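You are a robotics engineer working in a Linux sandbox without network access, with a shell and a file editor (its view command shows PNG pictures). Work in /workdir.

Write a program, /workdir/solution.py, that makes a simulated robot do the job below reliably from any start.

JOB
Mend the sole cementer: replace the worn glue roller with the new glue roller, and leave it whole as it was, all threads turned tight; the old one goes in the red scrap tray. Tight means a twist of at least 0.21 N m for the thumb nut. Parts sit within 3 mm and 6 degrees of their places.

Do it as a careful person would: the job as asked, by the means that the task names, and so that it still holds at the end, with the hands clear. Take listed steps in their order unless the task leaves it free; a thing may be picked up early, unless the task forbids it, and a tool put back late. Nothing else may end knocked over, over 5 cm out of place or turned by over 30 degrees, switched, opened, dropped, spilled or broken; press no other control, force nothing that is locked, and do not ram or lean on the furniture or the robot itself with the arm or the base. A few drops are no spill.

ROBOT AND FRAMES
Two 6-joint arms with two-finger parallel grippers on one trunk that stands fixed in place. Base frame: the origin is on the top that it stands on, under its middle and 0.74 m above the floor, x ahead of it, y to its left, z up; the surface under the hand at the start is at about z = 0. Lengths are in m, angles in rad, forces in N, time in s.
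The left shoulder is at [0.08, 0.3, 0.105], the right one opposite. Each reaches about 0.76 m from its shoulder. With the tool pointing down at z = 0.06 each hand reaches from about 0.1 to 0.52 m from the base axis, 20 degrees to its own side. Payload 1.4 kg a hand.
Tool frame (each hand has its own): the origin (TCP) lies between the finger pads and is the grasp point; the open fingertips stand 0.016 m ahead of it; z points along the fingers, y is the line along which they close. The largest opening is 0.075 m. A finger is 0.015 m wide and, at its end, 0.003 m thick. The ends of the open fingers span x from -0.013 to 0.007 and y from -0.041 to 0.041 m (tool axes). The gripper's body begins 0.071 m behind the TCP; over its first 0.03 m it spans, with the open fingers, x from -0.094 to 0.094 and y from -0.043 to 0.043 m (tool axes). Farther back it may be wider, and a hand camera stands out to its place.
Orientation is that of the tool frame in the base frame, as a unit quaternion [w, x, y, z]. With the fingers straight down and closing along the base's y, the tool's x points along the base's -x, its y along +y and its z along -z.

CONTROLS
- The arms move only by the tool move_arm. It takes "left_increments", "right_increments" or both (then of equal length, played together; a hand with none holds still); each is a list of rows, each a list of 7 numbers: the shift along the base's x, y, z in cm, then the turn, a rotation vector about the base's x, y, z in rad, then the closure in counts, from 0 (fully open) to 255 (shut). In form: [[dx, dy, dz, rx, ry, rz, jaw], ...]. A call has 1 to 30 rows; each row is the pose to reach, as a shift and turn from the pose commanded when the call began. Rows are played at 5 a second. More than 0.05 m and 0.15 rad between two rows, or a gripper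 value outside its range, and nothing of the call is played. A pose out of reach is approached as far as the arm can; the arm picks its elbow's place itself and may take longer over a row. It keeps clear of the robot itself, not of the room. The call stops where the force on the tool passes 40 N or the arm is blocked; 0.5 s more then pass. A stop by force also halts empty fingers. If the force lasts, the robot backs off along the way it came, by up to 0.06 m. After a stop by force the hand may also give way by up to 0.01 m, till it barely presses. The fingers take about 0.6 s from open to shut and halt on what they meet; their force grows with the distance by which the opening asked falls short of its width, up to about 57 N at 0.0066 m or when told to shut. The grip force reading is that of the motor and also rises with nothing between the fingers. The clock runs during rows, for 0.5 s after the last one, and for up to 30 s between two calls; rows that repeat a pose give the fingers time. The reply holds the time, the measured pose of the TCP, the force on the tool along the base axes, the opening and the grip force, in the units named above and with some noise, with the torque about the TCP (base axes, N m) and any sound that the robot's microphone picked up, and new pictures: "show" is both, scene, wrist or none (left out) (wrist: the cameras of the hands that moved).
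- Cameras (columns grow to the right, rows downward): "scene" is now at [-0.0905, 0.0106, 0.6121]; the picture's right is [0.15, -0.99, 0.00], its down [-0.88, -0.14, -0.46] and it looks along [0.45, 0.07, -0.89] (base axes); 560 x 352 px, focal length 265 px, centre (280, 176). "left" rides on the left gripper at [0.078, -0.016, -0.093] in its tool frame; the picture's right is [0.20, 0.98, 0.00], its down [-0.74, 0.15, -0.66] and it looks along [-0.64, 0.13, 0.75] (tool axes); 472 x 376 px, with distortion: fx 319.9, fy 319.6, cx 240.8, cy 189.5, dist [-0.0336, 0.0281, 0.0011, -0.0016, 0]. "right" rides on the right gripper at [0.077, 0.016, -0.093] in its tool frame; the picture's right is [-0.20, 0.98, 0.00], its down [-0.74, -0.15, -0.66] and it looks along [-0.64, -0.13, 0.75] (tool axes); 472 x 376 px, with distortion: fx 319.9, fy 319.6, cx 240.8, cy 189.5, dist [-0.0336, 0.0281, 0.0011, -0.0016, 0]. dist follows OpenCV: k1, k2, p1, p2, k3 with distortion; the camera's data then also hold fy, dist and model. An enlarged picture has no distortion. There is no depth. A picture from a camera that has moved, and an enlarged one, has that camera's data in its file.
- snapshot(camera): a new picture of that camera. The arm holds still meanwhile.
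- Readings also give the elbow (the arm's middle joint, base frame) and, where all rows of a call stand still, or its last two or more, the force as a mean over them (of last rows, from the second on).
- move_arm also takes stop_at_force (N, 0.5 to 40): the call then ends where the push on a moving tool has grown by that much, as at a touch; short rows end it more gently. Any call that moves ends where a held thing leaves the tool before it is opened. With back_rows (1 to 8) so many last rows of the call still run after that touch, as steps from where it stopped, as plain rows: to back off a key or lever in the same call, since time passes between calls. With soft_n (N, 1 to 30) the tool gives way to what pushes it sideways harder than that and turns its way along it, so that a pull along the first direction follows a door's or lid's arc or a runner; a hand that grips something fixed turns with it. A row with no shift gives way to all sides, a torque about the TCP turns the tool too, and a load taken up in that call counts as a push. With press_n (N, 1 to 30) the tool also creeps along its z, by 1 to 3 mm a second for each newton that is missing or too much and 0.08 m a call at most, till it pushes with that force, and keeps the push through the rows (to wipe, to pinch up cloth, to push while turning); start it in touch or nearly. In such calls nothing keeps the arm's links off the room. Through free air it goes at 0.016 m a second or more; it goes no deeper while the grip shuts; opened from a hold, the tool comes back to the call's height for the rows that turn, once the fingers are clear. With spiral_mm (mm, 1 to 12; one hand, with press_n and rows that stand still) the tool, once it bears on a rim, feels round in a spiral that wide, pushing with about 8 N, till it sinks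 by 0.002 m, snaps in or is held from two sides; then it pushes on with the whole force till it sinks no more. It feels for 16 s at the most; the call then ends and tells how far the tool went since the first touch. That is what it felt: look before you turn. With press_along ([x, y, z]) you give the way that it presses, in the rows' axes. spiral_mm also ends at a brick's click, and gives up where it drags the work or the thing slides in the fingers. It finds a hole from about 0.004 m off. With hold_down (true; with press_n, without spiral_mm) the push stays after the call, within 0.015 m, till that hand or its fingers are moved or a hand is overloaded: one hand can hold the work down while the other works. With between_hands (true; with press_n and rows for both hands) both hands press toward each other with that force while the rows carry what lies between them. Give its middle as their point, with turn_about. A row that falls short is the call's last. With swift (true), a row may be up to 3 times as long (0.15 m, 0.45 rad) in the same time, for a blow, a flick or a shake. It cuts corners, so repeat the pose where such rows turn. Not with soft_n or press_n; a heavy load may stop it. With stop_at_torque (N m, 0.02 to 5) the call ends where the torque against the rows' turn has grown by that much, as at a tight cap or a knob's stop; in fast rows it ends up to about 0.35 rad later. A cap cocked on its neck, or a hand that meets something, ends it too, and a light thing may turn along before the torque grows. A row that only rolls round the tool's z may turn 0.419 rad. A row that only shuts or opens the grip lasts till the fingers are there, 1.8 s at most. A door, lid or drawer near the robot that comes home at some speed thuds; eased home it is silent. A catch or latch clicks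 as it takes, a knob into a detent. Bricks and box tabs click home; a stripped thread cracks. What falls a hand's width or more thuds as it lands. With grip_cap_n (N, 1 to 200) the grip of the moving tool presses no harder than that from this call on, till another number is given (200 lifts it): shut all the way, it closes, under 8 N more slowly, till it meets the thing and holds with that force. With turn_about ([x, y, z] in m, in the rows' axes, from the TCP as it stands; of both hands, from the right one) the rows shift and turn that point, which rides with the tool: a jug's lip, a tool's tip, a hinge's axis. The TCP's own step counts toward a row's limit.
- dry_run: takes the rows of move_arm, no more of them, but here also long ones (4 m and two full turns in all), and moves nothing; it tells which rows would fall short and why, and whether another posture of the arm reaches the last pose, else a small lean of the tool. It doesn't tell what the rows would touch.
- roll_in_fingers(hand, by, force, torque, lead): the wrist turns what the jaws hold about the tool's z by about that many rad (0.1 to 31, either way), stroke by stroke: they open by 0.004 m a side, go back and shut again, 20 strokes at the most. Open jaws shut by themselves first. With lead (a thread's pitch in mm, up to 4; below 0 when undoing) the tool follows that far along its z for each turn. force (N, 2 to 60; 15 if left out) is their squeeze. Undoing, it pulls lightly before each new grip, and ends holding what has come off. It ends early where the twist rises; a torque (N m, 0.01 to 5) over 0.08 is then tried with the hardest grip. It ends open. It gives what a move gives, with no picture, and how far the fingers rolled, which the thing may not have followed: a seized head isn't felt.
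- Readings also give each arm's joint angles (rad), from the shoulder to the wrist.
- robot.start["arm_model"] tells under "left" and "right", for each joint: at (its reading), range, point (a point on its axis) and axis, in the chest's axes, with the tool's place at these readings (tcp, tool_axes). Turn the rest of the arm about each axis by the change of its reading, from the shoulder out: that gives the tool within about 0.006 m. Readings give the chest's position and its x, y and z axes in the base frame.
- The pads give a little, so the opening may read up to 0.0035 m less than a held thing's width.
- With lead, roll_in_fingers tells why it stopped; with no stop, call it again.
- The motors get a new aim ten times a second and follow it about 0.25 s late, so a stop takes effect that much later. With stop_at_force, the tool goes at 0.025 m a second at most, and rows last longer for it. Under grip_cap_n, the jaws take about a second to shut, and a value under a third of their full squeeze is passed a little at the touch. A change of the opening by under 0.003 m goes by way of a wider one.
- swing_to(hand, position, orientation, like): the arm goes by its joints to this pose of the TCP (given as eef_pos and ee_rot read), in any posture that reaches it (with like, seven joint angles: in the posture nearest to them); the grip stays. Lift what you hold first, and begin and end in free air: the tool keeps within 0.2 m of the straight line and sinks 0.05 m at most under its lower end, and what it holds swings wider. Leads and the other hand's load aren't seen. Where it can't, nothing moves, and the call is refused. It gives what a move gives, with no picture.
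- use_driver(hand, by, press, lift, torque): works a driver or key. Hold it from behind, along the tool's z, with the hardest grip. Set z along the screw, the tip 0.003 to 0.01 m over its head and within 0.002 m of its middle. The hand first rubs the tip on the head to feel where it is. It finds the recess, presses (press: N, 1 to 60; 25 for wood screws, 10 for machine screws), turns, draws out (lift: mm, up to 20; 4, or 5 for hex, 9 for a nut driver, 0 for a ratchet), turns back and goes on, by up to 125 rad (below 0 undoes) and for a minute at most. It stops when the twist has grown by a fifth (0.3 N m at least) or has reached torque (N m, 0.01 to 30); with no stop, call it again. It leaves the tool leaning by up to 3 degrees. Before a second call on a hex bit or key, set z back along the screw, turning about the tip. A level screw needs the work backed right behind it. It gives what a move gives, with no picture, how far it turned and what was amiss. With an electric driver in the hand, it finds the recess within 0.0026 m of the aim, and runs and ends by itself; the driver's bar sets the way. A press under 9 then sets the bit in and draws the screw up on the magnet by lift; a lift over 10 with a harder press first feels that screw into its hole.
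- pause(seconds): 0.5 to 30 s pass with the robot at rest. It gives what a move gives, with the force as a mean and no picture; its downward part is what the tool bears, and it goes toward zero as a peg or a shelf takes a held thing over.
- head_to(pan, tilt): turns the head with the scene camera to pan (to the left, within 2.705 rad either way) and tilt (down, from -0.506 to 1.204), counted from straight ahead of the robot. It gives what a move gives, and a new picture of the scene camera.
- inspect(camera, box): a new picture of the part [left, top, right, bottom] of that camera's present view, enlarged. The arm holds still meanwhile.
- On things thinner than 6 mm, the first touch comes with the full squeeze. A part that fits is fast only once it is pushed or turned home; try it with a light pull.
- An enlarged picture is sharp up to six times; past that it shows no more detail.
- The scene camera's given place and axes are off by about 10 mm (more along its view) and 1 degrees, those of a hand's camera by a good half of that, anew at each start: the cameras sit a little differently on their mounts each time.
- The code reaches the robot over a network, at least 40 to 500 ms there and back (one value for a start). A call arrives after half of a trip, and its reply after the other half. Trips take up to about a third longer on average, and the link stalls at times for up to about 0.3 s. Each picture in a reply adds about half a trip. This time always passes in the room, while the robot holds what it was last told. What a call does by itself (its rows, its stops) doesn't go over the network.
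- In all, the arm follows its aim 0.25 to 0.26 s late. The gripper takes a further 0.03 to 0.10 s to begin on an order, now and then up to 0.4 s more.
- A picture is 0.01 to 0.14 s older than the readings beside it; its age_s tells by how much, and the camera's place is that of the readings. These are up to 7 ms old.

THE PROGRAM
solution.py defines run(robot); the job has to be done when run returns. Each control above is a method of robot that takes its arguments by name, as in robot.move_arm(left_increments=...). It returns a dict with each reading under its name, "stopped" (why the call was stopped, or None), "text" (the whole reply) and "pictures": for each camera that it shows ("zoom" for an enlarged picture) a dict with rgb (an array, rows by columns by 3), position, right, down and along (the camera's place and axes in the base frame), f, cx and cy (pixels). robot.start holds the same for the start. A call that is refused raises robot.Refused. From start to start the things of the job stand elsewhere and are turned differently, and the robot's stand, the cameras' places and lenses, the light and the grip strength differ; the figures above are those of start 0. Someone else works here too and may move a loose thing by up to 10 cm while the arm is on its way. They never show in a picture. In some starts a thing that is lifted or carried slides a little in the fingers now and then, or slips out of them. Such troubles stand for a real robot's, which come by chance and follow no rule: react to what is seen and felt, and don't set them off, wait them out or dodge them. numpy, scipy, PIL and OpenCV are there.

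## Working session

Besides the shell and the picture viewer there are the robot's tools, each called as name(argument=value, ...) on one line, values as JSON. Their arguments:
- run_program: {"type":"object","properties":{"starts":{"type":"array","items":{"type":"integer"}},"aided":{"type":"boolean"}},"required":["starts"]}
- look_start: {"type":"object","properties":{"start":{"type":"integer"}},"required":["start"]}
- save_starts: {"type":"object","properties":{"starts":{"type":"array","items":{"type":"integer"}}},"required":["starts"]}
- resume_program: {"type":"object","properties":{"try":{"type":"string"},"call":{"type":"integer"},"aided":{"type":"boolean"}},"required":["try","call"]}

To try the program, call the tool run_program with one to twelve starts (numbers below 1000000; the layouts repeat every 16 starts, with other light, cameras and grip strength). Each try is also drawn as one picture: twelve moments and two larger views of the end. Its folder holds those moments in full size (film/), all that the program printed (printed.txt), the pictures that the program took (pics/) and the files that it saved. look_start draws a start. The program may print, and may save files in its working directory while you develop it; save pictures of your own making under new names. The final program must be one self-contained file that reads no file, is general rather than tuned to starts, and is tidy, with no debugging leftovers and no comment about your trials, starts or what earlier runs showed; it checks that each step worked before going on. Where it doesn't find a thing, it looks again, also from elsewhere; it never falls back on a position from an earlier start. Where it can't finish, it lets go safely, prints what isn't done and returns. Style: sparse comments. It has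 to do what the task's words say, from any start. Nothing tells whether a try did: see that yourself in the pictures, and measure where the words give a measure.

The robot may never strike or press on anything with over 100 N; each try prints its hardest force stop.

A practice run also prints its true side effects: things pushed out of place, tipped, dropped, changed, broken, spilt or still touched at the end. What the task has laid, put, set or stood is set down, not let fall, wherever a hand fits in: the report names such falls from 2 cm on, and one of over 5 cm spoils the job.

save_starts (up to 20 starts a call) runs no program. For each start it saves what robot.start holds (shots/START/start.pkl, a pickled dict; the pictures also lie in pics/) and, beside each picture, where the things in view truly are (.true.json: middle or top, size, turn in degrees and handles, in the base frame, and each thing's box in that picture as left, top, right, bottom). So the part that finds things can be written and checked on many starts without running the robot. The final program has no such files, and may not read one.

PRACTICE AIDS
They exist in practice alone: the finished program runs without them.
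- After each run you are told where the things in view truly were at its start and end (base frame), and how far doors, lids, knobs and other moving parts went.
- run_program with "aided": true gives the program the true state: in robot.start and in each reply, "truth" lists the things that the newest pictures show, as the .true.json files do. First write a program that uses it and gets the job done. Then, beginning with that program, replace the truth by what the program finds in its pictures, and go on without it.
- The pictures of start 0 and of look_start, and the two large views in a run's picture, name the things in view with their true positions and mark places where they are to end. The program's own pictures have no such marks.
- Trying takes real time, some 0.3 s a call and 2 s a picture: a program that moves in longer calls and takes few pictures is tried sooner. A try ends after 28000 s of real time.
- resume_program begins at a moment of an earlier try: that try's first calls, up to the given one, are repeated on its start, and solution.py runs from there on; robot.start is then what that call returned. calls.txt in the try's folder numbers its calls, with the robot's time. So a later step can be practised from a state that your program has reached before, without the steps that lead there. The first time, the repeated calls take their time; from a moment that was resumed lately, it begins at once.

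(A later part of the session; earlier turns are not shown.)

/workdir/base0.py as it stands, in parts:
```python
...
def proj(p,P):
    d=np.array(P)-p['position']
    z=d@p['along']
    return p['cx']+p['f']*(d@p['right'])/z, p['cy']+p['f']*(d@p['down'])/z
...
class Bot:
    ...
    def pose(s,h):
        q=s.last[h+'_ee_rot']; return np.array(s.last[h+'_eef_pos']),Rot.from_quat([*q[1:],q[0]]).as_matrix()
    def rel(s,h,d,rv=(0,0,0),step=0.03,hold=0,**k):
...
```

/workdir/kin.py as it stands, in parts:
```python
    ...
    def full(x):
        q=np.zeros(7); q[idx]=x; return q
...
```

```bash
mkdir -p /workdir/src; cd /workdir; cat > src/a_geom.py <<'E'
"""Replace the glue roller of the sole cementer.

Solid models of the machine and its parts are fitted to the edges in the
pictures. That gives where the parts are, how they sit in the fingers and how
far the arms' readings are off.
"""
import cv2
import numpy as np
from scipy.spatial.transform import Rotation

MM = 1e-3
DEG = np.pi / 180
X, Y, Z = np.eye(3)
RNG = np.random.default_rng(0)


class Trouble(Exception):
    """A step did not work out."""


# ---------------------------------------------------------------- poses

def turn(vector):
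    return Rotation.from_rotvec(vector).as_matrix()


def rotvec(matrix):
    return Rotation.from_matrix(matrix).as_rotvec()


def pose(position=(0, 0, 0), rotation=np.eye(3)):
    T = np.eye(4)
    T[:3, :3], T[:3, 3] = rotation, position
    return T


def inv(T):
    return pose(-T[:3, :3].T @ T[:3, 3], T[:3, :3].T)


def apply(T, points):
    return np.asarray(points) @ T[:3, :3].T + T[:3, 3]


def shifted(T, shift):
    return pose(T[:3, 3] + shift, T[:3, :3])


def nudged(T, step):
    """T shifted and turned about its own origin, along the outer axes."""
    return pose(T[:3, 3] + step[:3], turn(step[3:]) @ T[:3, :3])


def gap(A, B):
    """The step that nudges B to A."""
    return np.r_[A[:3, 3] - B[:3, 3], rotvec(A[:3, :3] @ B[:3, :3].T)]


def norm(v):
    return np.linalg.norm(v, axis=-1)


def unit(v):
    return v / (norm(v)[..., None] + 1e-12)


def spread(mm, degrees):
    return np.r_[np.ones(3) * mm * MM, np.ones(3) * degrees * DEG]


def yaw_of(T):
    return np.arctan2(T[1, 0] - T[0, 1], T[0, 0] + T[1, 1])


# ---------------------------------------------------------------- solids

class Box:
    """A box given by its spans in mm."""

    def __init__(self, colour, x, y, z, bevel=0.0, traced=True):
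        spans = np.sort([x, y, z]) * MM
        self.colour, self.bevel, self.traced = colour, bevel * MM, traced
        self.centre, self.half = spans.mean(1), np.ptp(spans, axis=1) / 2

    def hit(self, eye, rays):
        rays = np.where(abs(rays) < 1e-9, 1e-9, rays)
        middle, reach = (self.centre - eye) / rays, abs((self.half - 0.3 * self.bevel) / rays)
        near, far = (middle - reach).max(1), (middle + reach).min(1)
        normals = -np.eye(3)[(middle - reach).argmax(1)] * np.sign(rays)
        return np.where((near < far) & (near > 0), near, np.inf), normals

    def edges(self, eye, pitch):
        """Yield points, tangents and outward directions of the edges that face the eye."""
        for axis in range(3):
            along, a, b = np.roll(np.eye(3), -axis, axis=0)
            for m, n in ((a, b), (a, -b), (-a, b), (-a, -b)):
                middle = self.centre + (m + n) * self.half
                facing = int((eye - middle) @ m > 0) + int((eye - middle) @ n > 0)
                if facing == 0 or (facing == 2 and self.bevel):
                    continue
                out = unit(np.cross(along, eye - middle))
                out = out if out @ (m + n) > 0 else -out
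                middle = middle + self.bevel * (out - m - n)
                yield middle + np.outer(stations(self.half[axis] - self.bevel, pitch), along), along, out

    def corners(self):
        return self.centre + self.half * [(i, j, k) for i in (-1, 1) for j in (-1, 1) for k in (-1, 1)]


class Rod:
    """A cylinder along one axis, in mm: its span on that axis and its place on the other two."""

    def __init__(self, colour, axis, span, radius, at=(0, 0), traced=True):
        self.colour, self.radius, self.traced = colour, radius * MM, traced
        self.along, self.a, self.b = np.roll(np.eye(3), -axis, axis=0)
        self.centre = np.insert(np.array(at, float), axis, np.mean(span)) * MM
        self.half = np.ptp(span) / 2 * MM

    def hit(self, eye, rays):
        eye = eye - self.centre
        height, climb = eye @ self.along, rays @ self.along
        flat_eye, flat = eye - height * self.along, rays - np.outer(climb, self.along)
        climb = np.where(abs(climb) < 1e-9, 1e-9, climb)
        a, b = (flat ** 2).sum(1) + 1e-12, flat @ flat_eye
        square = b * b - a * (flat_eye @ flat_eye - self.radius ** 2)
        root = np.sqrt(np.maximum(square, 0))
        side, cap = (-b - root) / a, -height / climb - abs(self.half / climb)
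        near, far = np.maximum(side, cap), np.minimum((-b + root) / a, cap + 2 * abs(self.half / climb))
        normals = np.where((side > cap)[:, None], unit(flat_eye + flat * side[:, None]),
                           -np.outer(np.sign(climb), self.along))
        return np.where((square > 0) & (near < far) & (near > 0), near, np.inf), normals

    def ring(self, count):
        angles = np.arange(count) * 2 * np.pi / count
        return np.outer(np.cos(angles), self.a) + np.outer(np.sin(angles), self.b)

    def edges(self, eye, pitch):
        radial = self.ring(max(10, int(2 * np.pi * self.radius / pitch)))
        for cap in (self.along, -self.along):
            points = self.centre + cap * self.half + radial * self.radius
            seen = ((eye - points) @ cap > 0) | (((eye - points) * radial).sum(1) > 0)
            yield points[seen], np.cross(self.along, radial[seen]), radial[seen] + cap
        flat = (eye - self.centre) * (1 - self.along)
        if norm(flat) > self.radius and self.half > pitch / 2:
            cos = self.radius / norm(flat)
            for sin in np.sqrt(1 - cos * cos) * np.array([1, -1]):
                out = cos * unit(flat) + sin * np.cross(self.along, unit(flat))
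                line = np.outer(stations(self.half, pitch), self.along)
                yield self.centre + out * self.radius + line, self.along, out

    def corners(self):
        rim = self.centre + self.ring(16) * self.radius
        return np.r_[rim + self.along * self.half, rim - self.along * self.half]


def stations(half, pitch):
    count = max(1, int(2 * half / pitch))
    return ((np.arange(count) + 0.5) / count * 2 - 1) * half

E
cat > src/c_vision.py <<'E'

# ---------------------------------------------------------------- pictures

def tint(rgb):
    """Brightness and two hue channels, nearly independent of the exposure in their differences."""
    rgb = np.asarray(rgb, np.float32) + 12
    total = rgb.sum(-1)
    r, g, b = np.moveaxis(rgb, -1, 0) / total
    return np.stack([0.3 * np.log(total), 1.8 * (r - g), 0.8 * (r + g - 2 * b)], -1)


class View:
    """An undistorted picture with the pose of its camera."""

    def __init__(self, picture):
        self.f = picture["f"]
        self.centre = np.array([picture["cx"], picture["cy"]]) - 0.5
        rgb = np.ascontiguousarray(picture["rgb"], np.uint8)
        self.size = np.array(rgb.shape[1::-1])
        if picture.get("dist") is not None:
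            lens, plain = (np.array([[self.f, 0, self.centre[0]], [0, fy, self.centre[1]], [0, 0, 1]])
                           for fy in (picture["fy"], self.f))
            maps = cv2.initUndistortRectifyMap(lens, np.array(picture["dist"], float), None, plain,
                                               rgb.shape[1::-1], cv2.CV_32FC1)
            rgb = cv2.remap(rgb, *maps, cv2.INTER_CUBIC, borderMode=cv2.BORDER_REPLICATE)
        self.rgb = cv2.GaussianBlur(rgb.astype(np.float32), (0, 0), 0.7)
        self.tint = tint(cv2.GaussianBlur(self.rgb, (0, 0), 0.7))
        axes = np.column_stack([picture[k] for k in ("right", "down", "along")])
        self.read = pose(picture["position"], turn(rotvec(axes)))
        self.T = self.read
        self.hidden = np.zeros(rgb.shape[:2], np.uint8)

    @property
    def eye(self):
        return self.T[:3, 3]

    def project(self, points):
        local = apply(inv(self.T), points)
        return local[..., :2] / np.maximum(local[..., 2:], 0.01) * self.f + self.centre

    def rays(self, pixels):
        flat = (np.atleast_2d(pixels) - self.centre) / self.f
        return unit(np.c_[flat, np.ones(len(flat))]) @ self.T[:3, :3].T

    def on_plane(self, pixels, height):
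        rays = self.rays(pixels)
        return self.eye + rays * ((height - self.eye[2]) / np.minimum(rays[:, 2:], -1e-3))

    def shows(self, pixels):
        inside = ((pixels > 4) & (pixels < self.size - 5)).all(-1)
        return inside & (self.lookup(self.hidden, pixels) == 0)

    def lookup(self, image, pixels):
        index = np.clip(np.rint(pixels), 0, self.size - 1).astype(int)
        return image[index[..., 1], index[..., 0]]

    def hide(self, points):
        outline = cv2.convexHull(np.clip(self.project(points), -2e4, 2e4).astype(np.int32))
        cv2.fillConvexPoly(self.hidden, outline, 1)


def cast(view, pixels, bodies):
    """Depth, normal, tint and solid number of what each pixel should show."""
    rays = view.rays(pixels)
    depth = np.full(len(rays), 9.0)
    normals = np.tile(Z, (len(rays), 1))
    tints = np.tile(tint(COLOURS["wood"]), (len(rays), 1))
    which = np.full(len(rays), -1)
    solids = [(solid, T) for shape, T in bodies for solid in shape]
    for number, (solid, T) in enumerate(solids):
        near, normal = solid.hit((view.eye - T[:3, 3]) @ T[:3, :3], rays @ T[:3, :3])
        front = near < depth
        if front.any():
            depth[front], normals[front] = near[front], normal[front] @ T[:3, :3].T
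            tints[front], which[front] = tint(COLOURS[solid.colour]), number
    return depth, normals, tints, which


class Trace:
    """The edges of some bodies that a view should show, with the step in tint expected across each."""

    def __init__(self, view, bodies, others=(), pitch=6):
        self.view = view
        rows = [np.zeros((0, 10))]
        solids = [(solid, T) for shape, T in bodies for solid in shape]
        for number, (solid, T) in enumerate(solids):
            if solid.traced:
                R = T[:3, :3]
                eye = (view.eye - T[:3, 3]) @ R
                for points, along, out in solid.edges(eye, pitch * norm(eye - solid.centre) / view.f):
                    ones = np.ones((len(points), 1))
                    rows.append(np.hstack([apply(T, points), ones * along @ R.T, ones * out @ R.T, ones * number]))
        rows = np.vstack(rows)
        rows = rows[view.shows(view.project(rows[:, :3]))]
        points, number = rows[:, :3], rows[:, 9]
        pixels = view.project(points)
        across = unit(view.project(points + 1e-4 * rows[:, 3:6]) - pixels)[:, ::-1] * [1, -1]
        outward = ((view.project(points + 1e-4 * rows[:, 6:9]) - pixels) * across).sum(1)
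        across *= np.where(outward < 0, -1, 1)[:, None]
        sides = cast(view, np.r_[pixels - 1.5 * across, pixels + 1.5 * across], [*bodies, *others])
        depth, normals, tints, which = (np.array(np.split(values, 2)) for values in sides)
        distance = norm(points - view.eye)
        slack = 0.002 + 8 * distance / view.f
        step = tints[1] - tints[0]
        flush = (norm(step) < 0.01) & ((normals[0] * normals[1]).sum(1) > 0.9)
        keep = (which[0] == number) & (depth > distance - slack).all(0) & ~flush
        self.points, self.pixels, self.across = points[keep], pixels[keep], across[keep]
        self.step = unit(step[keep]).astype(np.float32)
        self.weight = np.clip(0.4 + 2 * norm(step[keep]), 0, 1)

    def flow(self, frame):
        """How the pixels move when the bodies shift along and turn about the axes of a frame."""
        R, local = frame[:3, :3], apply(inv(frame), self.points)
        moves = [R @ axis for axis in np.eye(3)] + [np.cross(axis, local) @ R.T for axis in np.eye(3)]
        return np.stack([self.view.project(self.points + 1e-5 * move) - self.pixels for move in moves], -1) / 1e-5

    @staticmethod
    def response(change, step):
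        return np.maximum((change * step).sum(-1), 0.4 * norm(change))

    def scores(self, frame, motions, reach):
        some = RNG.permutation(len(self.points))[:260]
        pixels = self.pixels[some] + np.moveaxis(self.flow(frame)[some] @ motions.T, -1, 0)
        outer, inner = (self.view.lookup(self.view.tint, pixels + side * reach * self.across[some]) for side in (1, -1))
        strength = self.response(outer - inner, self.step[some])
        return (strength / (strength + 0.12)) @ self.weight[some]

    def measure(self, reach):
        """Offset in pixels of the nearest fitting edge in the picture, and how clear it is."""
        if not len(self.points):
            return np.zeros(0), np.zeros(0)
        offsets = np.arange(-reach - 3, reach + 4)
        line = self.pixels[:, None] + offsets[:, None] * self.across[:, None]
        along = self.across[:, None, ::-1] * [1, -1]
        profile = sum(cv2.remap(self.view.rgb, (line + k * along).astype(np.float32), None, cv2.INTER_LINEAR,
                                borderMode=cv2.BORDER_REPLICATE) for k in (-1.5, 0, 1.5)) / 3
        slope = norm(profile[:, 2:] - profile[:, :-2])
        tints = tint(profile)
        strength = self.response(tints[:, 4:] - tints[:, :-4], self.step[:, None])
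        before, here, after = slope[:, :-2], slope[:, 1:-1], slope[:, 2:]
        exact = offsets[2:-2] + np.clip(0.5 * (after - before) / (2 * here - before - after + 1e-6), -0.5, 0.5)
        clear = strength ** 2 / (strength ** 2 + 0.05 ** 2) * ((here >= before) & (here > after))
        best = (clear * np.sqrt(here) * np.exp(-(exact / reach) ** 2)).argmax(1)
        rows = np.arange(len(best))
        return exact[rows, best], clear[rows, best]


class Fit:
    """The rigid motion of some bodies that lays their edges on those in the views.

    sigma tells how far they may shift along and turn about the axes of frame.
    """

    def __init__(self, views, bodies, frame, sigma, others=(), search=True):
        self.views, self.bodies, self.frame, self.sigma, self.others = views, bodies, frame, sigma, others
        starts = self.search() if search else [np.zeros(6)]
        results = [self.refine(start) for start in starts]
        _, self.match, self.step, self.covariance, self.count = max(results, key=lambda result: result[0])
        self.motion = self.motion_of(self.step)

    def motion_of(self, step):
        return self.frame @ pose(step[:3], turn(step[3:])) @ inv(self.frame)

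    def traces(self, step):
        bodies = [(shape, self.motion_of(step) @ T) for shape, T in self.bodies]
        return [Trace(view, bodies, self.others) for view in self.views], self.frame @ pose(step[:3])

    def search(self):
        """A few distinct good guesses, from random tries at ever finer scales."""
        elite = np.zeros((1, 6))
        for stage, reach in enumerate((8, 5, 3, 2)):
            traces, frame = self.traces(elite[0])
            traces = [trace for trace in traces if len(trace.points)]
            if not traces:
                return elite[:1]
            flow = np.vstack([np.einsum("ni,nik->nk", trace.across, trace.flow(frame)) for trace in traces])
            metric = flow.T @ flow / len(flow)
            scatter = np.linalg.inv(np.diag(self.sigma ** -2.0) + (stage > 0) * 5 * metric / reach ** 2)
            tries = RNG.standard_normal((1000 if stage else 2500, 6)) @ np.linalg.cholesky(scatter).T
            tries = np.r_[elite, tries + elite[RNG.integers(len(elite), size=len(tries))]]
            score = sum(trace.scores(frame, tries - elite[0], reach) for trace in traces)
            score = score / score.max() - 0.004 * ((tries / self.sigma) ** 2).sum(1)
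            elite = tries[np.argsort(-score)[:25]]
        starts = []
        for step in [*elite, np.zeros(6)]:
            apart = all((step - other) @ metric @ (step - other) > 9 for other in starts)
            if apart and (len(starts) < 2 or not step.any()):
                starts.append(step)
        return starts

    def refine(self, step):
        prior = np.diag(self.sigma ** -2.0)
        for reach in (8, 5, 3, 3):
            traces, frame = self.traces(step)
            flow = np.vstack([np.einsum("ni,nik->nk", trace.across, trace.flow(frame)) for trace in traces])
            offset, clear = np.hstack([trace.measure(reach) for trace in traces])
            weight = np.hstack([trace.weight for trace in traces])
            change = np.zeros(6)
            for width in np.geomspace(reach * 0.7, reach * 0.3, 6):
                trust = weight * clear / (1 + ((offset - flow @ change) / width) ** 2) ** 2
                information = flow.T @ (flow * trust[:, None]) / 4 + prior
                change = np.linalg.solve(information, flow.T @ (trust * offset) / 4 - prior @ step)
            step = step + change
        found = weight @ (clear * (abs(offset - flow @ change) < 1.5))
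        match = found / (weight.sum() + 3)
        merit = found / (weight.sum() + 20) - 0.004 * step @ prior @ step
        return merit, match, step, np.linalg.inv(information), found

E
cat > src/b_model.py <<'E'

COLOURS = dict(wood=(140, 98, 58), green=(62, 112, 82), plate=(190, 187, 182), black=(38, 37, 36), steel=(135, 130, 125),
               brass=(130, 85, 12), blue=(58, 92, 118), orange=(225, 95, 28), worn=(105, 78, 40), beech=(165, 120, 70),
               red=(180, 28, 22), glue=(110, 72, 15))

def make(p):
    g=lambda k,d: p.setdefault(k,d)
    bz=g('bz',10); pt=g('pt',124); px=g('px',35); sl=g('slot',12); pi,po=g('pi',60),g('po',72)
    FRAME = [Box("green", (g('bx0',-58), g('bx1',134)), (g('by0',-104), g('by1',145)), (0, bz), bevel=2.5),
         Box("plate", (g('lx0',-56.5), g('lx1',-38.8)), (-g('ly',50), g('ly',50)), (bz, bz+.3)),
         Box("blue", (g('mx0',15), g('mx1',55)), (g('my0',92), g('my1',135)), (bz, g('mz',60)), bevel=3),
         Rod("blue", 0, (55, g('cx',112)), g('cr',20), (g('cy',114), g('cz',38))),
         Box("steel", (-34, 34), (-58, 58), (bz, 24), bevel=3, traced=False),
         *[Rod("steel", 2, (bz, g('boz',13.5)), 4.6, (x, y)) for x in (g('box0',-48), g('box1',124)) for y in (g('boy0',-93), g('boy1',135))],
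         *[Box("green", (i * sl, i * px), (j * pi, j * po), (bz, 118)) for i in (1, -1) for j in (1, -1)],
         *[Box("green", (-sl, sl), (j * pi, j * po), (bz, 44)) for j in (1, -1)],
         *[Rod("steel", 2, (118, 138), 3, (24 * j, 66 * j)) for j in (1, -1)]]
    PLATE = [Box("plate", (-36, 36), (-82, 82), (-14, pt-132)), Box("black", (-g('hx',6), g('hx',6)), (-g('hy',25), g('hy',25)), (pt-132-2, 14), bevel=2.5)]
    NUT = [Rod("black", 2, (g('n0',-4.5), g('n1',7.5)), g('nr',14.8)), Rod("black", 2, (-7.5, -4.5), 8, traced=False)]
    BLOCK = [Box("brass", (-g('tx',1.5), g('tx',1.5)), (g('ty0',102)-84, g('ty1',114.6)-84), (-30, 30)),
         Box("brass", (-1.5, 1.5), (-6, 18), (-30, -20)),
         Box("brass", (-26, 26), (-31, -25), (-30, -14)),
         Box("brass", (-18, 18), (-11, -6), (-30, -14),traced=False),
         Box("brass", (-11, 11), (-25, -11), (-30, -10),traced=False)]
    return FRAME,PLATE,NUT,BLOCK
FRAME,PLATE,NUT,BLOCK=make({})
E
cat > dev.py <<'E'
import glob,pickle,sys,time
for _f in sorted(glob.glob('/workdir/src/*.py')): exec(compile(open(_f).read(),_f,'exec'))
np.set_printoptions(precision=2,suppress=True,linewidth=200)
M0=pose([.175,.07,0])
def whole(m):
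    F,P,N,B=m
    return [(F,M0),(P,shifted(M0,[0,0,.132])),(N,shifted(M0,[.024,.066,.1335])),(N,shifted(M0,[-.024,-.066,.1335])),(B,shifted(M0,[0,.084,.094])),(B,M0@pose([0,-.084,.094],turn(Z*np.pi)))]
def draw(view,bodies,others=(),sc=2,gam=0.75,label=''):
    im=cv2.resize((255*(np.clip(view.rgb,0,255)/255)**gam).astype(np.uint8)[...,::-1],None,fx=sc,fy=sc,interpolation=cv2.INTER_CUBIC)
    cs,_=cv2.findContours(cv2.resize(view.hidden,None,fx=sc,fy=sc),cv2.RETR_LIST,cv2.CHAIN_APPROX_SIMPLE); cv2.drawContours(im,cs,-1,(255,0,255),1)
    t=Trace(view,bodies,others); o,c=t.measure(3)
    for p,oo,cc in zip(t.pixels,o,c):
        cv2.circle(im,tuple(int(round(x*16)) for x in (p+.5)*sc-.5),16,(0,255,0) if abs(oo)<1.5 and cc>.4 else (0,0,255),-1,cv2.LINE_AA,4)
    cv2.putText(im,label,(3,14),0,0.5,(0,255,255),1)
    return im
def mont(ims,nc,out='tmp/a.png'):
    H=max(i.shape[0] for i in ims); W=max(i.shape[1] for i in ims); nr=(len(ims)+nc-1)//nc
    M=np.zeros((nr*H,nc*W,3),np.uint8)
    for k,im in enumerate(ims): M[k//nc*H:k//nc*H+im.shape[0],k%nc*W:k%nc*W+im.shape[1]]=im
    cv2.imwrite(out,M)
def tcp(r,h):
    q=r[h+'_ee_rot']; return pose(r[h+'_eef_pos'],Rotation.from_quat([*q[1:],q[0]]).as_matrix())
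def mmdeg(s): return np.r_[s[:3]/MM,s[3:]/DEG]
E
cat > t1.py <<'E'
from dev import *
W=whole(make({}))
def fingers(T,w):
    for s in (1,-1):
        yield apply(T,[(x*MM,s*(w/2+y*MM),z*MM) for x,y,z in [(5,-1,19),(-8,-1,19),(5,5,19),(-8,5,19),(16,-1,-60),(16,22,-60),(-50,-1,-60),(-50,22,-60)]])
out=[];ims=[]
for s in (0,6,11,13):
    L=pickle.load(open(f'runs/005_start{s}/log.pkl','rb'))
    corr={}
    for i,(n,k,r) in enumerate(L[2:],2):
        for cam,p in r['pictures'].items():
            v=View(p); t0=time.time()
            if cam=='zoom': fr=v.T; sg=spread(10,1.2)
            else:
                T=tcp(r,cam)
                for f in fingers(T,r[cam+'_width']): v.hide(f)
                T1=T@corr.get(cam,np.eye(4)); v.T=T1@inv(T)@v.read
                fr=T1; sg=spread(4,1.5) if cam in corr else spread(7,3)
            F=Fit([v],W,fr,sg); v.T=inv(F.motion)@v.T
            if cam!='zoom':
                c=inv(T)@v.T@inv(v.read)@T
                if F.match>.4: corr[cam]=c
                if s==6: print(s,i,cam,'%.2f'%F.match,int(F.count),mmdeg(gap(c,np.eye(4))),mmdeg(np.sqrt(np.diag(F.covariance))),'%.1f'%(time.time()-t0))
            out.append((s,i,cam,v,F.match))
            if s==6 and i in (2,4,8,10,24,28): ims.append(draw(v,W,sc=1.3,label=str(i)))
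    print(s,[round(float(o[4]),2) for o in out if o[0]==s])
mont(ims,3)
pickle.dump([(s,i,c,v.T,v.hidden,m) for s,i,c,v,m in out],open('tmp/fits.pkl','wb'))
E
python3 t1.py
```

```text
0 [0.78, 0.75, 0.7, 0.77, 0.82, 0.74, 0.69, 0.45, 0.7, 0.76, 0.78, 0.73, 0.76, 0.76, 0.76, 0.74, 0.74, 0.74, 0.74, 0.73, 0.73, 0.75, 0.77, 0.79, 0.74, 0.38, 0.73]
6 4 left 0.72 239 [11.94 11.54 -5.5   1.56  4.19  2.25] [0.54 0.36 0.76 0.17 0.2  0.13] 0.3
6 5 left 0.67 296 [10.7  15.23 -8.49  0.82  4.05  3.07] [0.42 0.33 0.5  0.18 0.16 0.12] 0.4
6 6 left 0.71 240 [11.34 17.29 -8.27  0.53  4.03  3.16] [0.33 0.25 0.56 0.15 0.18 0.12] 0.4
6 7 left 0.82 192 [12.19 15.32 -6.6   0.69  4.83  3.22] [0.46 0.28 0.6  0.15 0.2  0.15] 0.3
6 8 left 0.68 296 [ 3.8  19.96 -5.09 -2.02  3.79  3.59] [0.58 0.41 0.58 0.15 0.19 0.13] 0.3
6 9 left 0.66 253 [-7.25 21.53 -4.09 -3.75  1.7   3.75] [0.39 0.43 0.41 0.17 0.19 0.14] 0.4
6 10 left 0.31 116 [-6.28 12.45  0.17  2.4   2.08  2.69] [0.79 0.69 0.74 0.27 0.35 0.25] 0.4
6 11 left 0.40 158 [-6.09 12.7  -2.08  4.3   5.74  3.86] [0.62 0.67 0.72 0.25 0.27 0.22] 0.5
6 12 left 0.52 172 [ 0.34 10.81 -4.16  1.41  5.83  2.25] [1.09 0.39 1.06 0.19 0.28 0.15] 0.4
6 13 left 0.70 236 [ 9.89  9.95 -5.89  1.94  4.19  2.54] [0.54 0.39 0.73 0.18 0.21 0.12] 0.4
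6 14 left 0.67 213 [11.76 12.18 -5.64  1.49  4.09  2.34] [0.58 0.39 0.83 0.17 0.23 0.13] 0.4
6 15 left 0.69 238 [10.75 10.85 -5.91  1.73  4.12  2.53] [0.57 0.38 0.77 0.17 0.22 0.12] 0.3
6 16 left 0.69 239 [10.75 10.37 -5.61  1.88  4.11  2.5 ] [0.6  0.4  0.78 0.18 0.21 0.12] 0.3
6 17 left 0.70 234 [12.1  12.02 -6.35  1.67  4.07  2.22] [0.51 0.34 0.76 0.16 0.21 0.13] 0.4
6 18 left 0.69 237 [10.98 11.05 -5.68  1.79  4.07  2.49] [0.54 0.37 0.77 0.17 0.21 0.12] 0.3
6 19 left 0.68 240 [10.66 11.03 -6.03  1.72  4.21  2.59] [0.51 0.34 0.72 0.17 0.21 0.11] 0.3
6 20 left 0.69 239 [11.11 11.   -5.87  1.75  4.11  2.51] [0.54 0.36 0.76 0.17 0.21 0.12] 0.3
6 21 left 0.70 218 [11.19 11.06 -5.95  1.74  4.15  2.44] [0.59 0.36 0.84 0.17 0.23 0.14] 0.3
6 22 left 0.72 196 [11.97 11.11 -5.76  1.71  4.03  2.47] [0.68 0.39 0.87 0.18 0.24 0.16] 0.3
6 25 right 0.71 233 [ 3.6  -9.84 10.74  1.63  3.   -2.72] [0.51 0.3  0.66 0.13 0.23 0.12] 0.4
6 26 right 0.71 285 [  0.94 -10.72   9.34   1.89   2.63  -2.73] [0.34 0.22 0.41 0.13 0.14 0.09] 0.4
6 27 right 0.73 217 [ 2.82 -9.85  9.54  1.89  3.12 -2.61] [0.27 0.23 0.56 0.14 0.21 0.13] 0.4
6 28 right 0.76 160 [ 4.03 -9.76 11.88  1.92  3.31 -2.6 ] [0.35 0.23 0.53 0.14 0.23 0.16] 0.3
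6 29 right 0.73 320 [ -3.42 -12.35  12.8    3.34   0.51  -3.21] [0.42 0.31 0.47 0.14 0.16 0.11] 0.4
6 30 right 0.68 276 [ 2.92 -2.28  9.17 -0.62  3.77 -2.32] [0.5  0.48 0.56 0.18 0.21 0.16] 0.4
6 31 right 0.74 244 [ 3.54 -9.36 10.76  1.42  3.09 -2.6 ] [0.45 0.27 0.68 0.13 0.23 0.12] 0.4
6 [0.79, 0.72, 0.67, 0.71, 0.82, 0.68, 0.66, 0.31, 0.4, 0.52, 0.7, 0.67, 0.69, 0.69, 0.7, 0.69, 0.68, 0.69, 0.7, 0.72, 0.71, 0.71, 0.73, 0.76, 0.73, 0.68, 0.74]
11 [0.78, 0.72, 0.7, 0.73, 0.83, 0.75, 0.71, 0.7, 0.68, 0.71, 0.71, 0.7, 0.71, 0.73, 0.72, 0.71, 0.71, 0.72, 0.7, 0.71, 0.75, 0.7, 0.76, 0.81, 0.7, 0.69, 0.77]
13 [0.76, 0.69, 0.69, 0.67, 0.74, 0.73, 0.73, 0.1, 0.11, 0.41, 0.69, 0.7, 0.7, 0.68, 0.69, 0.69, 0.66, 0.67, 0.68, 0.68, 0.72, 0.69, 0.7, 0.78, 0.74, 0.7, 0.73]
```

View /workdir/tmp/a.png

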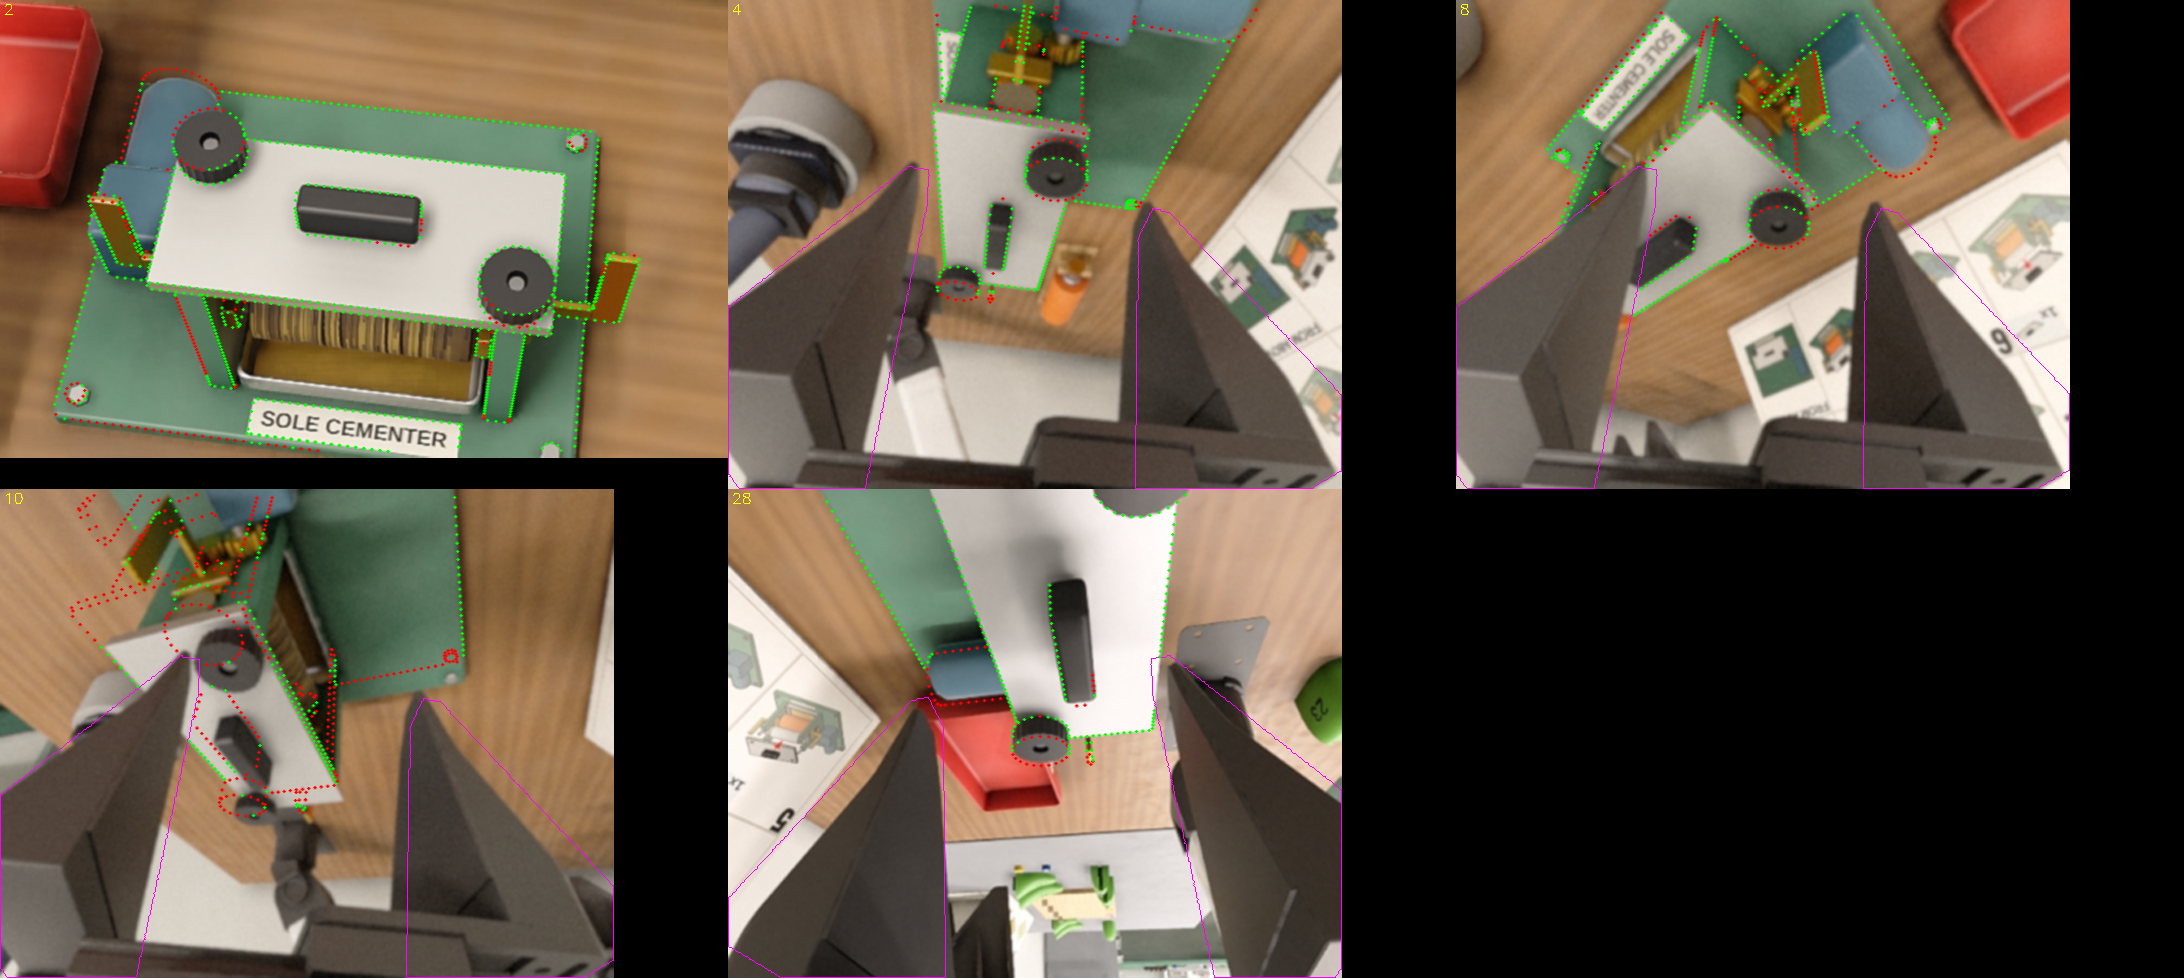

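```bash
cd /workdir; sed -i 's/        self.step = unit(step\[keep\]).astype(np.float32)/        self.step, self.solid = unit(step[keep]).astype(np.float32), which[0][keep]/' src/c_vision.py
cat >> dev.py <<'E'
def fk2(m,q):
    T=pose([0,0,.105]); ax=[];pt=[]
    for a,p,q0,qq in zip(m['axis'],m['point'],m['at'],q):
        a=np.array(a,float);p=np.array(p)
        if not a.any(): continue
        a=unit(a); ax.append(T[:3,:3]@a); pt.append(apply(T,p)); R=turn(a*(qq-q0)); T=T@pose(p-R@p,R)
    T=T@pose(m['tcp'],turn(rotvec(np.array(m['tool_axes']).T))); ax=np.array(ax);pt=np.array(pt)
    return T,np.c_[np.cross(ax,T[:3,3]-pt),ax].T,ax,pt
def move_pts(P,idx,B0,B1):
    S0=[(s,T) for sh,T in B0 for s in sh]; S1=[(s,T) for sh,T in B1 for s in sh]; Q=P.copy()
    for k in np.unique(idx):
        (a,Ta),(b,Tb)=S0[k],S1[k]; m=idx==k; l=apply(inv(Ta),P[m])-a.centre
        if isinstance(a,Box): l=l/a.half*b.half
        else: l=l*(a.along*b.half/a.half+(1-a.along)*b.radius/a.radius)
        Q[m]=apply(Tb,l+b.centre)
    return Q
def bundle(items,p,free,iters=(4,3,3,2),ps=2.0):
    """items: (view, fn(p)->bodies)"""
    p0=dict(p); n=len(free)
    for reach in iters:
        H=np.eye(n)/ps**2; g=np.array([(p0[k]-p[k])/ps**2 for k in free]); keep=[]; cache={}; rr=[]
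        for v,fn in items:
            if fn not in cache: cache[fn]=(fn(p),[fn({**p,k:p[k]+.01}) for k in free])
            B0,Bs=cache[fn]; t=Trace(v,B0,pitch=4); o,c=t.measure(reach)
            w=t.weight*c/(1+(o/(reach*.4))**2)**2/4
            A=np.einsum('ni,nik->nk',t.across,t.flow(v.T))
            B=np.array([((v.project(move_pts(t.points,t.solid,B0,b))-t.pixels)*t.across).sum(1)/.01 for b in Bs]).T
            Ai=np.linalg.inv(A.T@(A*w[:,None])+np.diag(spread(3,1)**-2)); AB=A.T@(B*w[:,None]); Ao=A.T@(w*o)
            H+=B.T@(B*w[:,None])-AB.T@Ai@AB; g+=B.T@(w*o)-AB.T@Ai@Ao; keep.append((v,Ai,AB,Ao)); rr.append(np.sqrt((w*o*o).sum()/w.sum()))
        d=np.linalg.solve(H,g)
        for k,x in zip(free,d): p[k]+=x
        for v,Ai,AB,Ao in keep:
            s=Ai@(Ao-AB@d); v.T=v.T@inv(pose(s[:3],turn(s[3:])))
        print('rms %.3f'%np.mean(rr),end=' ')
    print('\n'+' '.join(f'{k}={p[k]:.1f}({s:.1f})' for k,s in zip(free,np.sqrt(np.diag(np.linalg.inv(H))))))
E
cat > t2.py <<'E'
from dev import *
fits=pickle.load(open('tmp/fits.pkl','rb')); Ls={s:pickle.load(open(f'runs/005_start{s}/log.pkl','rb')) for s in (0,6,11,13)}
V=[]
for s,i,c,T,hid,m in fits:
    v=View(Ls[s][i][2]['pictures'][c]); v.T=T; v.hidden=hid; v.m=m; v.s=s; v.i=i; v.c=c; v.r=Ls[s][i][2]; V.append(v)
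p={}; make(p); fn=lambda p: whole(make(p))
def rows(v):
    T=tcp(v.r,v.c); _,J,ax,pt=fk2(Ls[v.s][0][2]['arm_model'][v.c],v.r[v.c+'_joint angles']); R=T[:3,:3]
    return np.c_[J,np.kron(np.eye(2),R)],gap(v.T@inv(v.read)@T,T),T
pri=np.r_[np.ones(6)*2*DEG,spread(4,.6)]
def solve(vs):
    A=np.vstack([rows(v)[0]/spread(.7,.25)[:,None] for v in vs]); b=np.hstack([rows(v)[1]/spread(.7,.25) for v in vs])
    return np.linalg.solve(A.T@A+np.diag(pri**-2),A.T@b)
for s in Ls:
  for c in ('left','right'):
    x=solve([v for v in V if v.s==s and v.c==c and v.m>.6])
    for v in V:
        if v.s==s and v.c==c and v.m<=.6:
            A,_,T=rows(v); T1=nudged(T,A@x); v.T=T1@inv(T)@v.read; F=Fit([v],fn(p),T1,spread(4,1.5)); v.T=inv(F.motion)@v.T; v.m=F.match; print(s,v.i,round(F.match,2),end='; ')
bundle([(v,fn) for v in V if v.m>.55 and not 13<v.i<23],p,[k for k in p if k not in('n1',)])
for v in V:
    F=Fit([v],fn(p),v.T,spread(4,1.5),search=False); v.T=inv(F.motion)@v.T; v.m=F.match
pickle.dump([(v.s,v.i,v.c,v.T,v.hidden,v.m) for v in V],open('tmp/fits2.pkl','wb')); pickle.dump(p,open('tmp/p.pkl','wb'))
for s in Ls:
  for c in ('left','right'):
    vs=[v for v in V if v.s==s and v.c==c and v.m>.6]; x=solve(vs); print(s,c,x[:6]/DEG,mmdeg(x[6:]))
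    res=np.array([mmdeg(rows(v)[1]-rows(v)[0]@x) for v in vs]); print('   rms',res.std(0))
    if s in (6,11) and c=='left':
        for v,r in zip(vs,res): print('  ',v.i,r,np.linalg.solve(rows(v)[0][:,:6],rows(v)[1]-rows(v)[0]@x)/DEG)
E
time python3 t2.py
```

```text
0 10 0.71; 0 30 0.7; 6 10 0.66; 6 11 0.66; 6 12 0.7; 13 10 0.7; 13 11 0.69; 13 12 0.68; rms 0.607 rms 0.391 rms 0.349 rms 0.265 
bz=12.0(0.1) pt=126.1(0.1) px=35.7(0.0) slot=11.8(0.1) pi=59.9(0.1) po=71.7(0.1) bx0=-59.3(0.1) bx1=135.0(0.1) by0=-104.8(0.1) by1=145.0(0.1) lx0=-57.1(0.1) lx1=-38.8(0.1) ly=50.2(0.1) mx0=15.4(0.1) mx1=55.8(0.2) my0=90.0(0.3) my1=135.8(0.2) mz=59.3(0.4) cx=112.0(0.2) cr=20.0(0.1) cy=113.3(0.1) cz=37.1(0.2) box0=-48.4(0.2) box1=124.3(0.2) boy0=-93.4(0.2) boy1=133.9(0.3) boz=14.7(0.3) hx=6.6(0.0) hy=24.6(0.1) n0=-2.5(0.1) nr=14.6(0.0) tx=1.4(0.0) ty0=102.5(0.1) ty1=114.7(0.1)
0 left [ 3.48 -0.67 -1.29 -1.75  1.79 -1.91] [ 6.48 -1.05  2.64 -1.72  0.03  0.19]
   rms [0.89 0.7  0.77 0.18 0.34 0.14]
0 right [ 1.6  -0.56 -0.84 -2.42 -1.88 -1.54] [ 9.75  2.72 -2.01  0.35  0.77 -0.19]
   rms [1.6  0.71 0.91 0.16 0.27 0.12]
6 left [-1.3   1.57 -0.9   3.05  2.06 -4.38] [-0.32  6.18 -6.97  0.88 -0.15  0.27]
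   rms [0.88 0.84 1.34 0.18 0.22 0.14]
   4 [ 0.07  0.84 -1.02  0.    0.12  0.22] [-0.3  -0.12  0.31 -0.08 -0.1  -0.06]
   5 [ 2.23 -0.33  1.48 -0.27 -0.5   0.14] [-0.27 -0.05 -0.35 -0.1   0.27 -0.13]
   6 [ 1.83  0.05  2.61 -0.19 -0.49  0.13] [-0.17 -0.08 -0.57  0.25  0.34 -0.04]
   7 [-1.01  1.48  1.41  0.33 -0.09 -0.2 ] [ 0.22 -0.06 -0.29  0.6   0.24 -0.03]
   8 [ 0.14 -1.18  0.12  0.21  0.12 -0.23] [ 0.17  0.45 -0.3   0.1  -0.01 -0.07]
   9 [ 1.83 -2.    2.08  0.47  0.23  0.13] [-0.27  1.11 -1.4   0.79 -0.05 -0.14]
   10 [ 0.17 -0.93  1.87 -0.17 -0.12 -0.13] [ 0.11  0.09 -0.51  0.23 -0.05 -0.02]
   11 [ 0.69 -1.05  1.91 -0.24 -0.18 -0.07] [ 0.03  0.1  -0.52  0.14 -0.06 -0.04]
   12 [ 0.12  0.37 -0.88 -0.05  0.14  0.13] [-0.26 -0.06  0.25 -0.1  -0.16 -0.09]
   13 [-0.84 -0.83 -0.72 -0.04  0.14 -0.18] [ 0.27 -0.01  0.18 -0.13 -0.1   0.12]
   14 [ 0.5   0.89 -1.27 -0.08  0.22  0.12] [-0.59 -0.06  0.34 -0.07 -0.33 -0.42]
   15 [-0.48 -0.29 -1.01 -0.03  0.16 -0.12] [ 0.04 -0.03  0.26 -0.13 -0.15 -0.05]
   16 [-0.42 -0.42 -1.24  0.02  0.14 -0.11] [ 0.12 -0.01  0.3  -0.19 -0.08  0.03]
   17 [ 0.    0.98 -0.83 -0.04  0.22  0.13] [-0.42 -0.09  0.25  0.03 -0.25 -0.24]
   18 [-0.53 -0.34 -1.04 -0.03  0.16 -0.11] [ 0.06 -0.03  0.27 -0.14 -0.14 -0.01]
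   19 [-0.19 -0.58 -0.94  0.03  0.14 -0.18] [ 0.1   0.11  0.16 -0.13 -0.1  -0.06]
   20 [-0.44 -0.02 -0.94 -0.03  0.15 -0.12] [-0.03 -0.05  0.25 -0.09 -0.16 -0.11]
   21 [-0.33  0.16 -0.71  0.02  0.19 -0.08] [-0.09  0.02  0.15  0.02 -0.16 -0.13]
   22 [-0.22  0.34 -0.94 -0.05  0.19 -0.03] [-0.21 -0.06  0.26 -0.05 -0.22 -0.2 ]
6 right [ 0.56  0.69  0.59  0.8   3.27 -2.19] [-3.94 -3.04  3.17 -0.2  -0.26 -0.14]
   rms [0.57 0.69 0.77 0.14 0.07 0.13]
11 left [-0.78  1.35 -0.93  2.01  0.63 -3.96] [ 8.7   5.89 -6.03  0.22  0.61  0.26]
   rms [0.67 0.52 0.87 0.13 0.06 0.18]
   4 [-0.1   0.19 -0.43  0.02 -0.04  0.19] [ 0.03 -0.11  0.17 -0.12  0.1   0.21]
   5 [ 1.65 -0.51  1.24 -0.22 -0.16  0.22] [-0.33  0.12 -0.41  0.02  0.01 -0.11]
   6 [ 1.67 -0.57  1.48 -0.12 -0.1   0.23] [-0.3   0.21 -0.56  0.2   0.03 -0.07]
   7 [-0.44  1.11  0.85  0.36  0.03 -0.22] [ 0.08  0.11 -0.31  0.55  0.11 -0.17]
   8 [-0.43 -0.3   0.12  0.1   0.03 -0.29] [ 0.2   0.1  -0.1   0.09  0.01 -0.08]
   9 [ 0.57 -0.88  0.55  0.29  0.09  0.21] [-0.04  0.51 -0.55  0.36  0.04  0.16]
   10 [ 0.21 -0.59  1.35 -0.04 -0.01 -0.06] [ 0.05  0.16 -0.46  0.26 -0.03 -0.  ]
   11 [ 0.94  0.26  1.68 -0.02  0.06  0.32] [-0.24  0.23 -0.59  0.37 -0.05  0.09]
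   12 [ 0.14  0.21 -0.57 -0.08  0.08  0.1 ] [-0.2  -0.06  0.18 -0.1  -0.13 -0.07]
   13 [-0.54 -0.62 -0.25 -0.02  0.01 -0.19] [ 0.25 -0.01  0.07 -0.08 -0.01  0.06]
   14 [ 0.31  0.39 -1.05 -0.    0.08  0.07] [-0.24 -0.05  0.28 -0.14 -0.1  -0.15]
   15 [-0.54 -0.49 -0.58 -0.    0.03 -0.18] [ 0.22 -0.03  0.16 -0.12 -0.01  0.05]
   16 [-0.18 -0.6  -0.7   0.02  0.01 -0.1 ] [ 0.21  0.01  0.17 -0.18  0.04  0.11]
   17 [-0.17  0.81 -0.44 -0.04  0.12  0.04] [-0.26 -0.12  0.17  0.05 -0.16 -0.19]
   18 [-0.69 -0.5  -0.71  0.01  0.04 -0.15] [ 0.26 -0.05  0.2  -0.14  0.01  0.12]
   19 [-0.16 -0.21 -0.68  0.02  0.02 -0.18] [ 0.08 -0.    0.16 -0.1  -0.03 -0.1 ]
   20 [-0.25 -0.06 -0.61  0.02  0.01 -0.03] [ 0.08 -0.06  0.18 -0.11  0.02  0.05]
   21 [-0.14  0.27 -0.61  0.01  0.01  0.02] [-0.04 -0.1   0.2  -0.08 -0.01 -0.01]
   22 [-0.35 -0.14 -0.74 -0.05 -0.02 -0.17] [ 0.09 -0.12  0.25 -0.16 -0.04 -0.07]
11 right [ 0.08  0.77  0.04  0.42  0.57 -3.06] [ 0.1   4.59  2.02  0.16  0.65 -0.35]
   rms [0.52 0.42 1.11 0.14 0.11 0.13]
13 left [-1.97  1.63 -0.04  3.25  1.21  0.3 ] [-1.9   1.75  6.15  0.79  0.34 -0.07]
   rms [1.03 0.85 0.92 0.16 0.21 0.17]
13 right [-0.87  0.18 -0.58  1.6  -1.07 -2.54] [  4.6    3.1  -10.49   0.48   0.07  -0.28]
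   rms [0.33 0.72 0.8  0.09 0.05 0.1 ]
real	0m25.218s
user	0m26.662s
sys	0m0.723s
```

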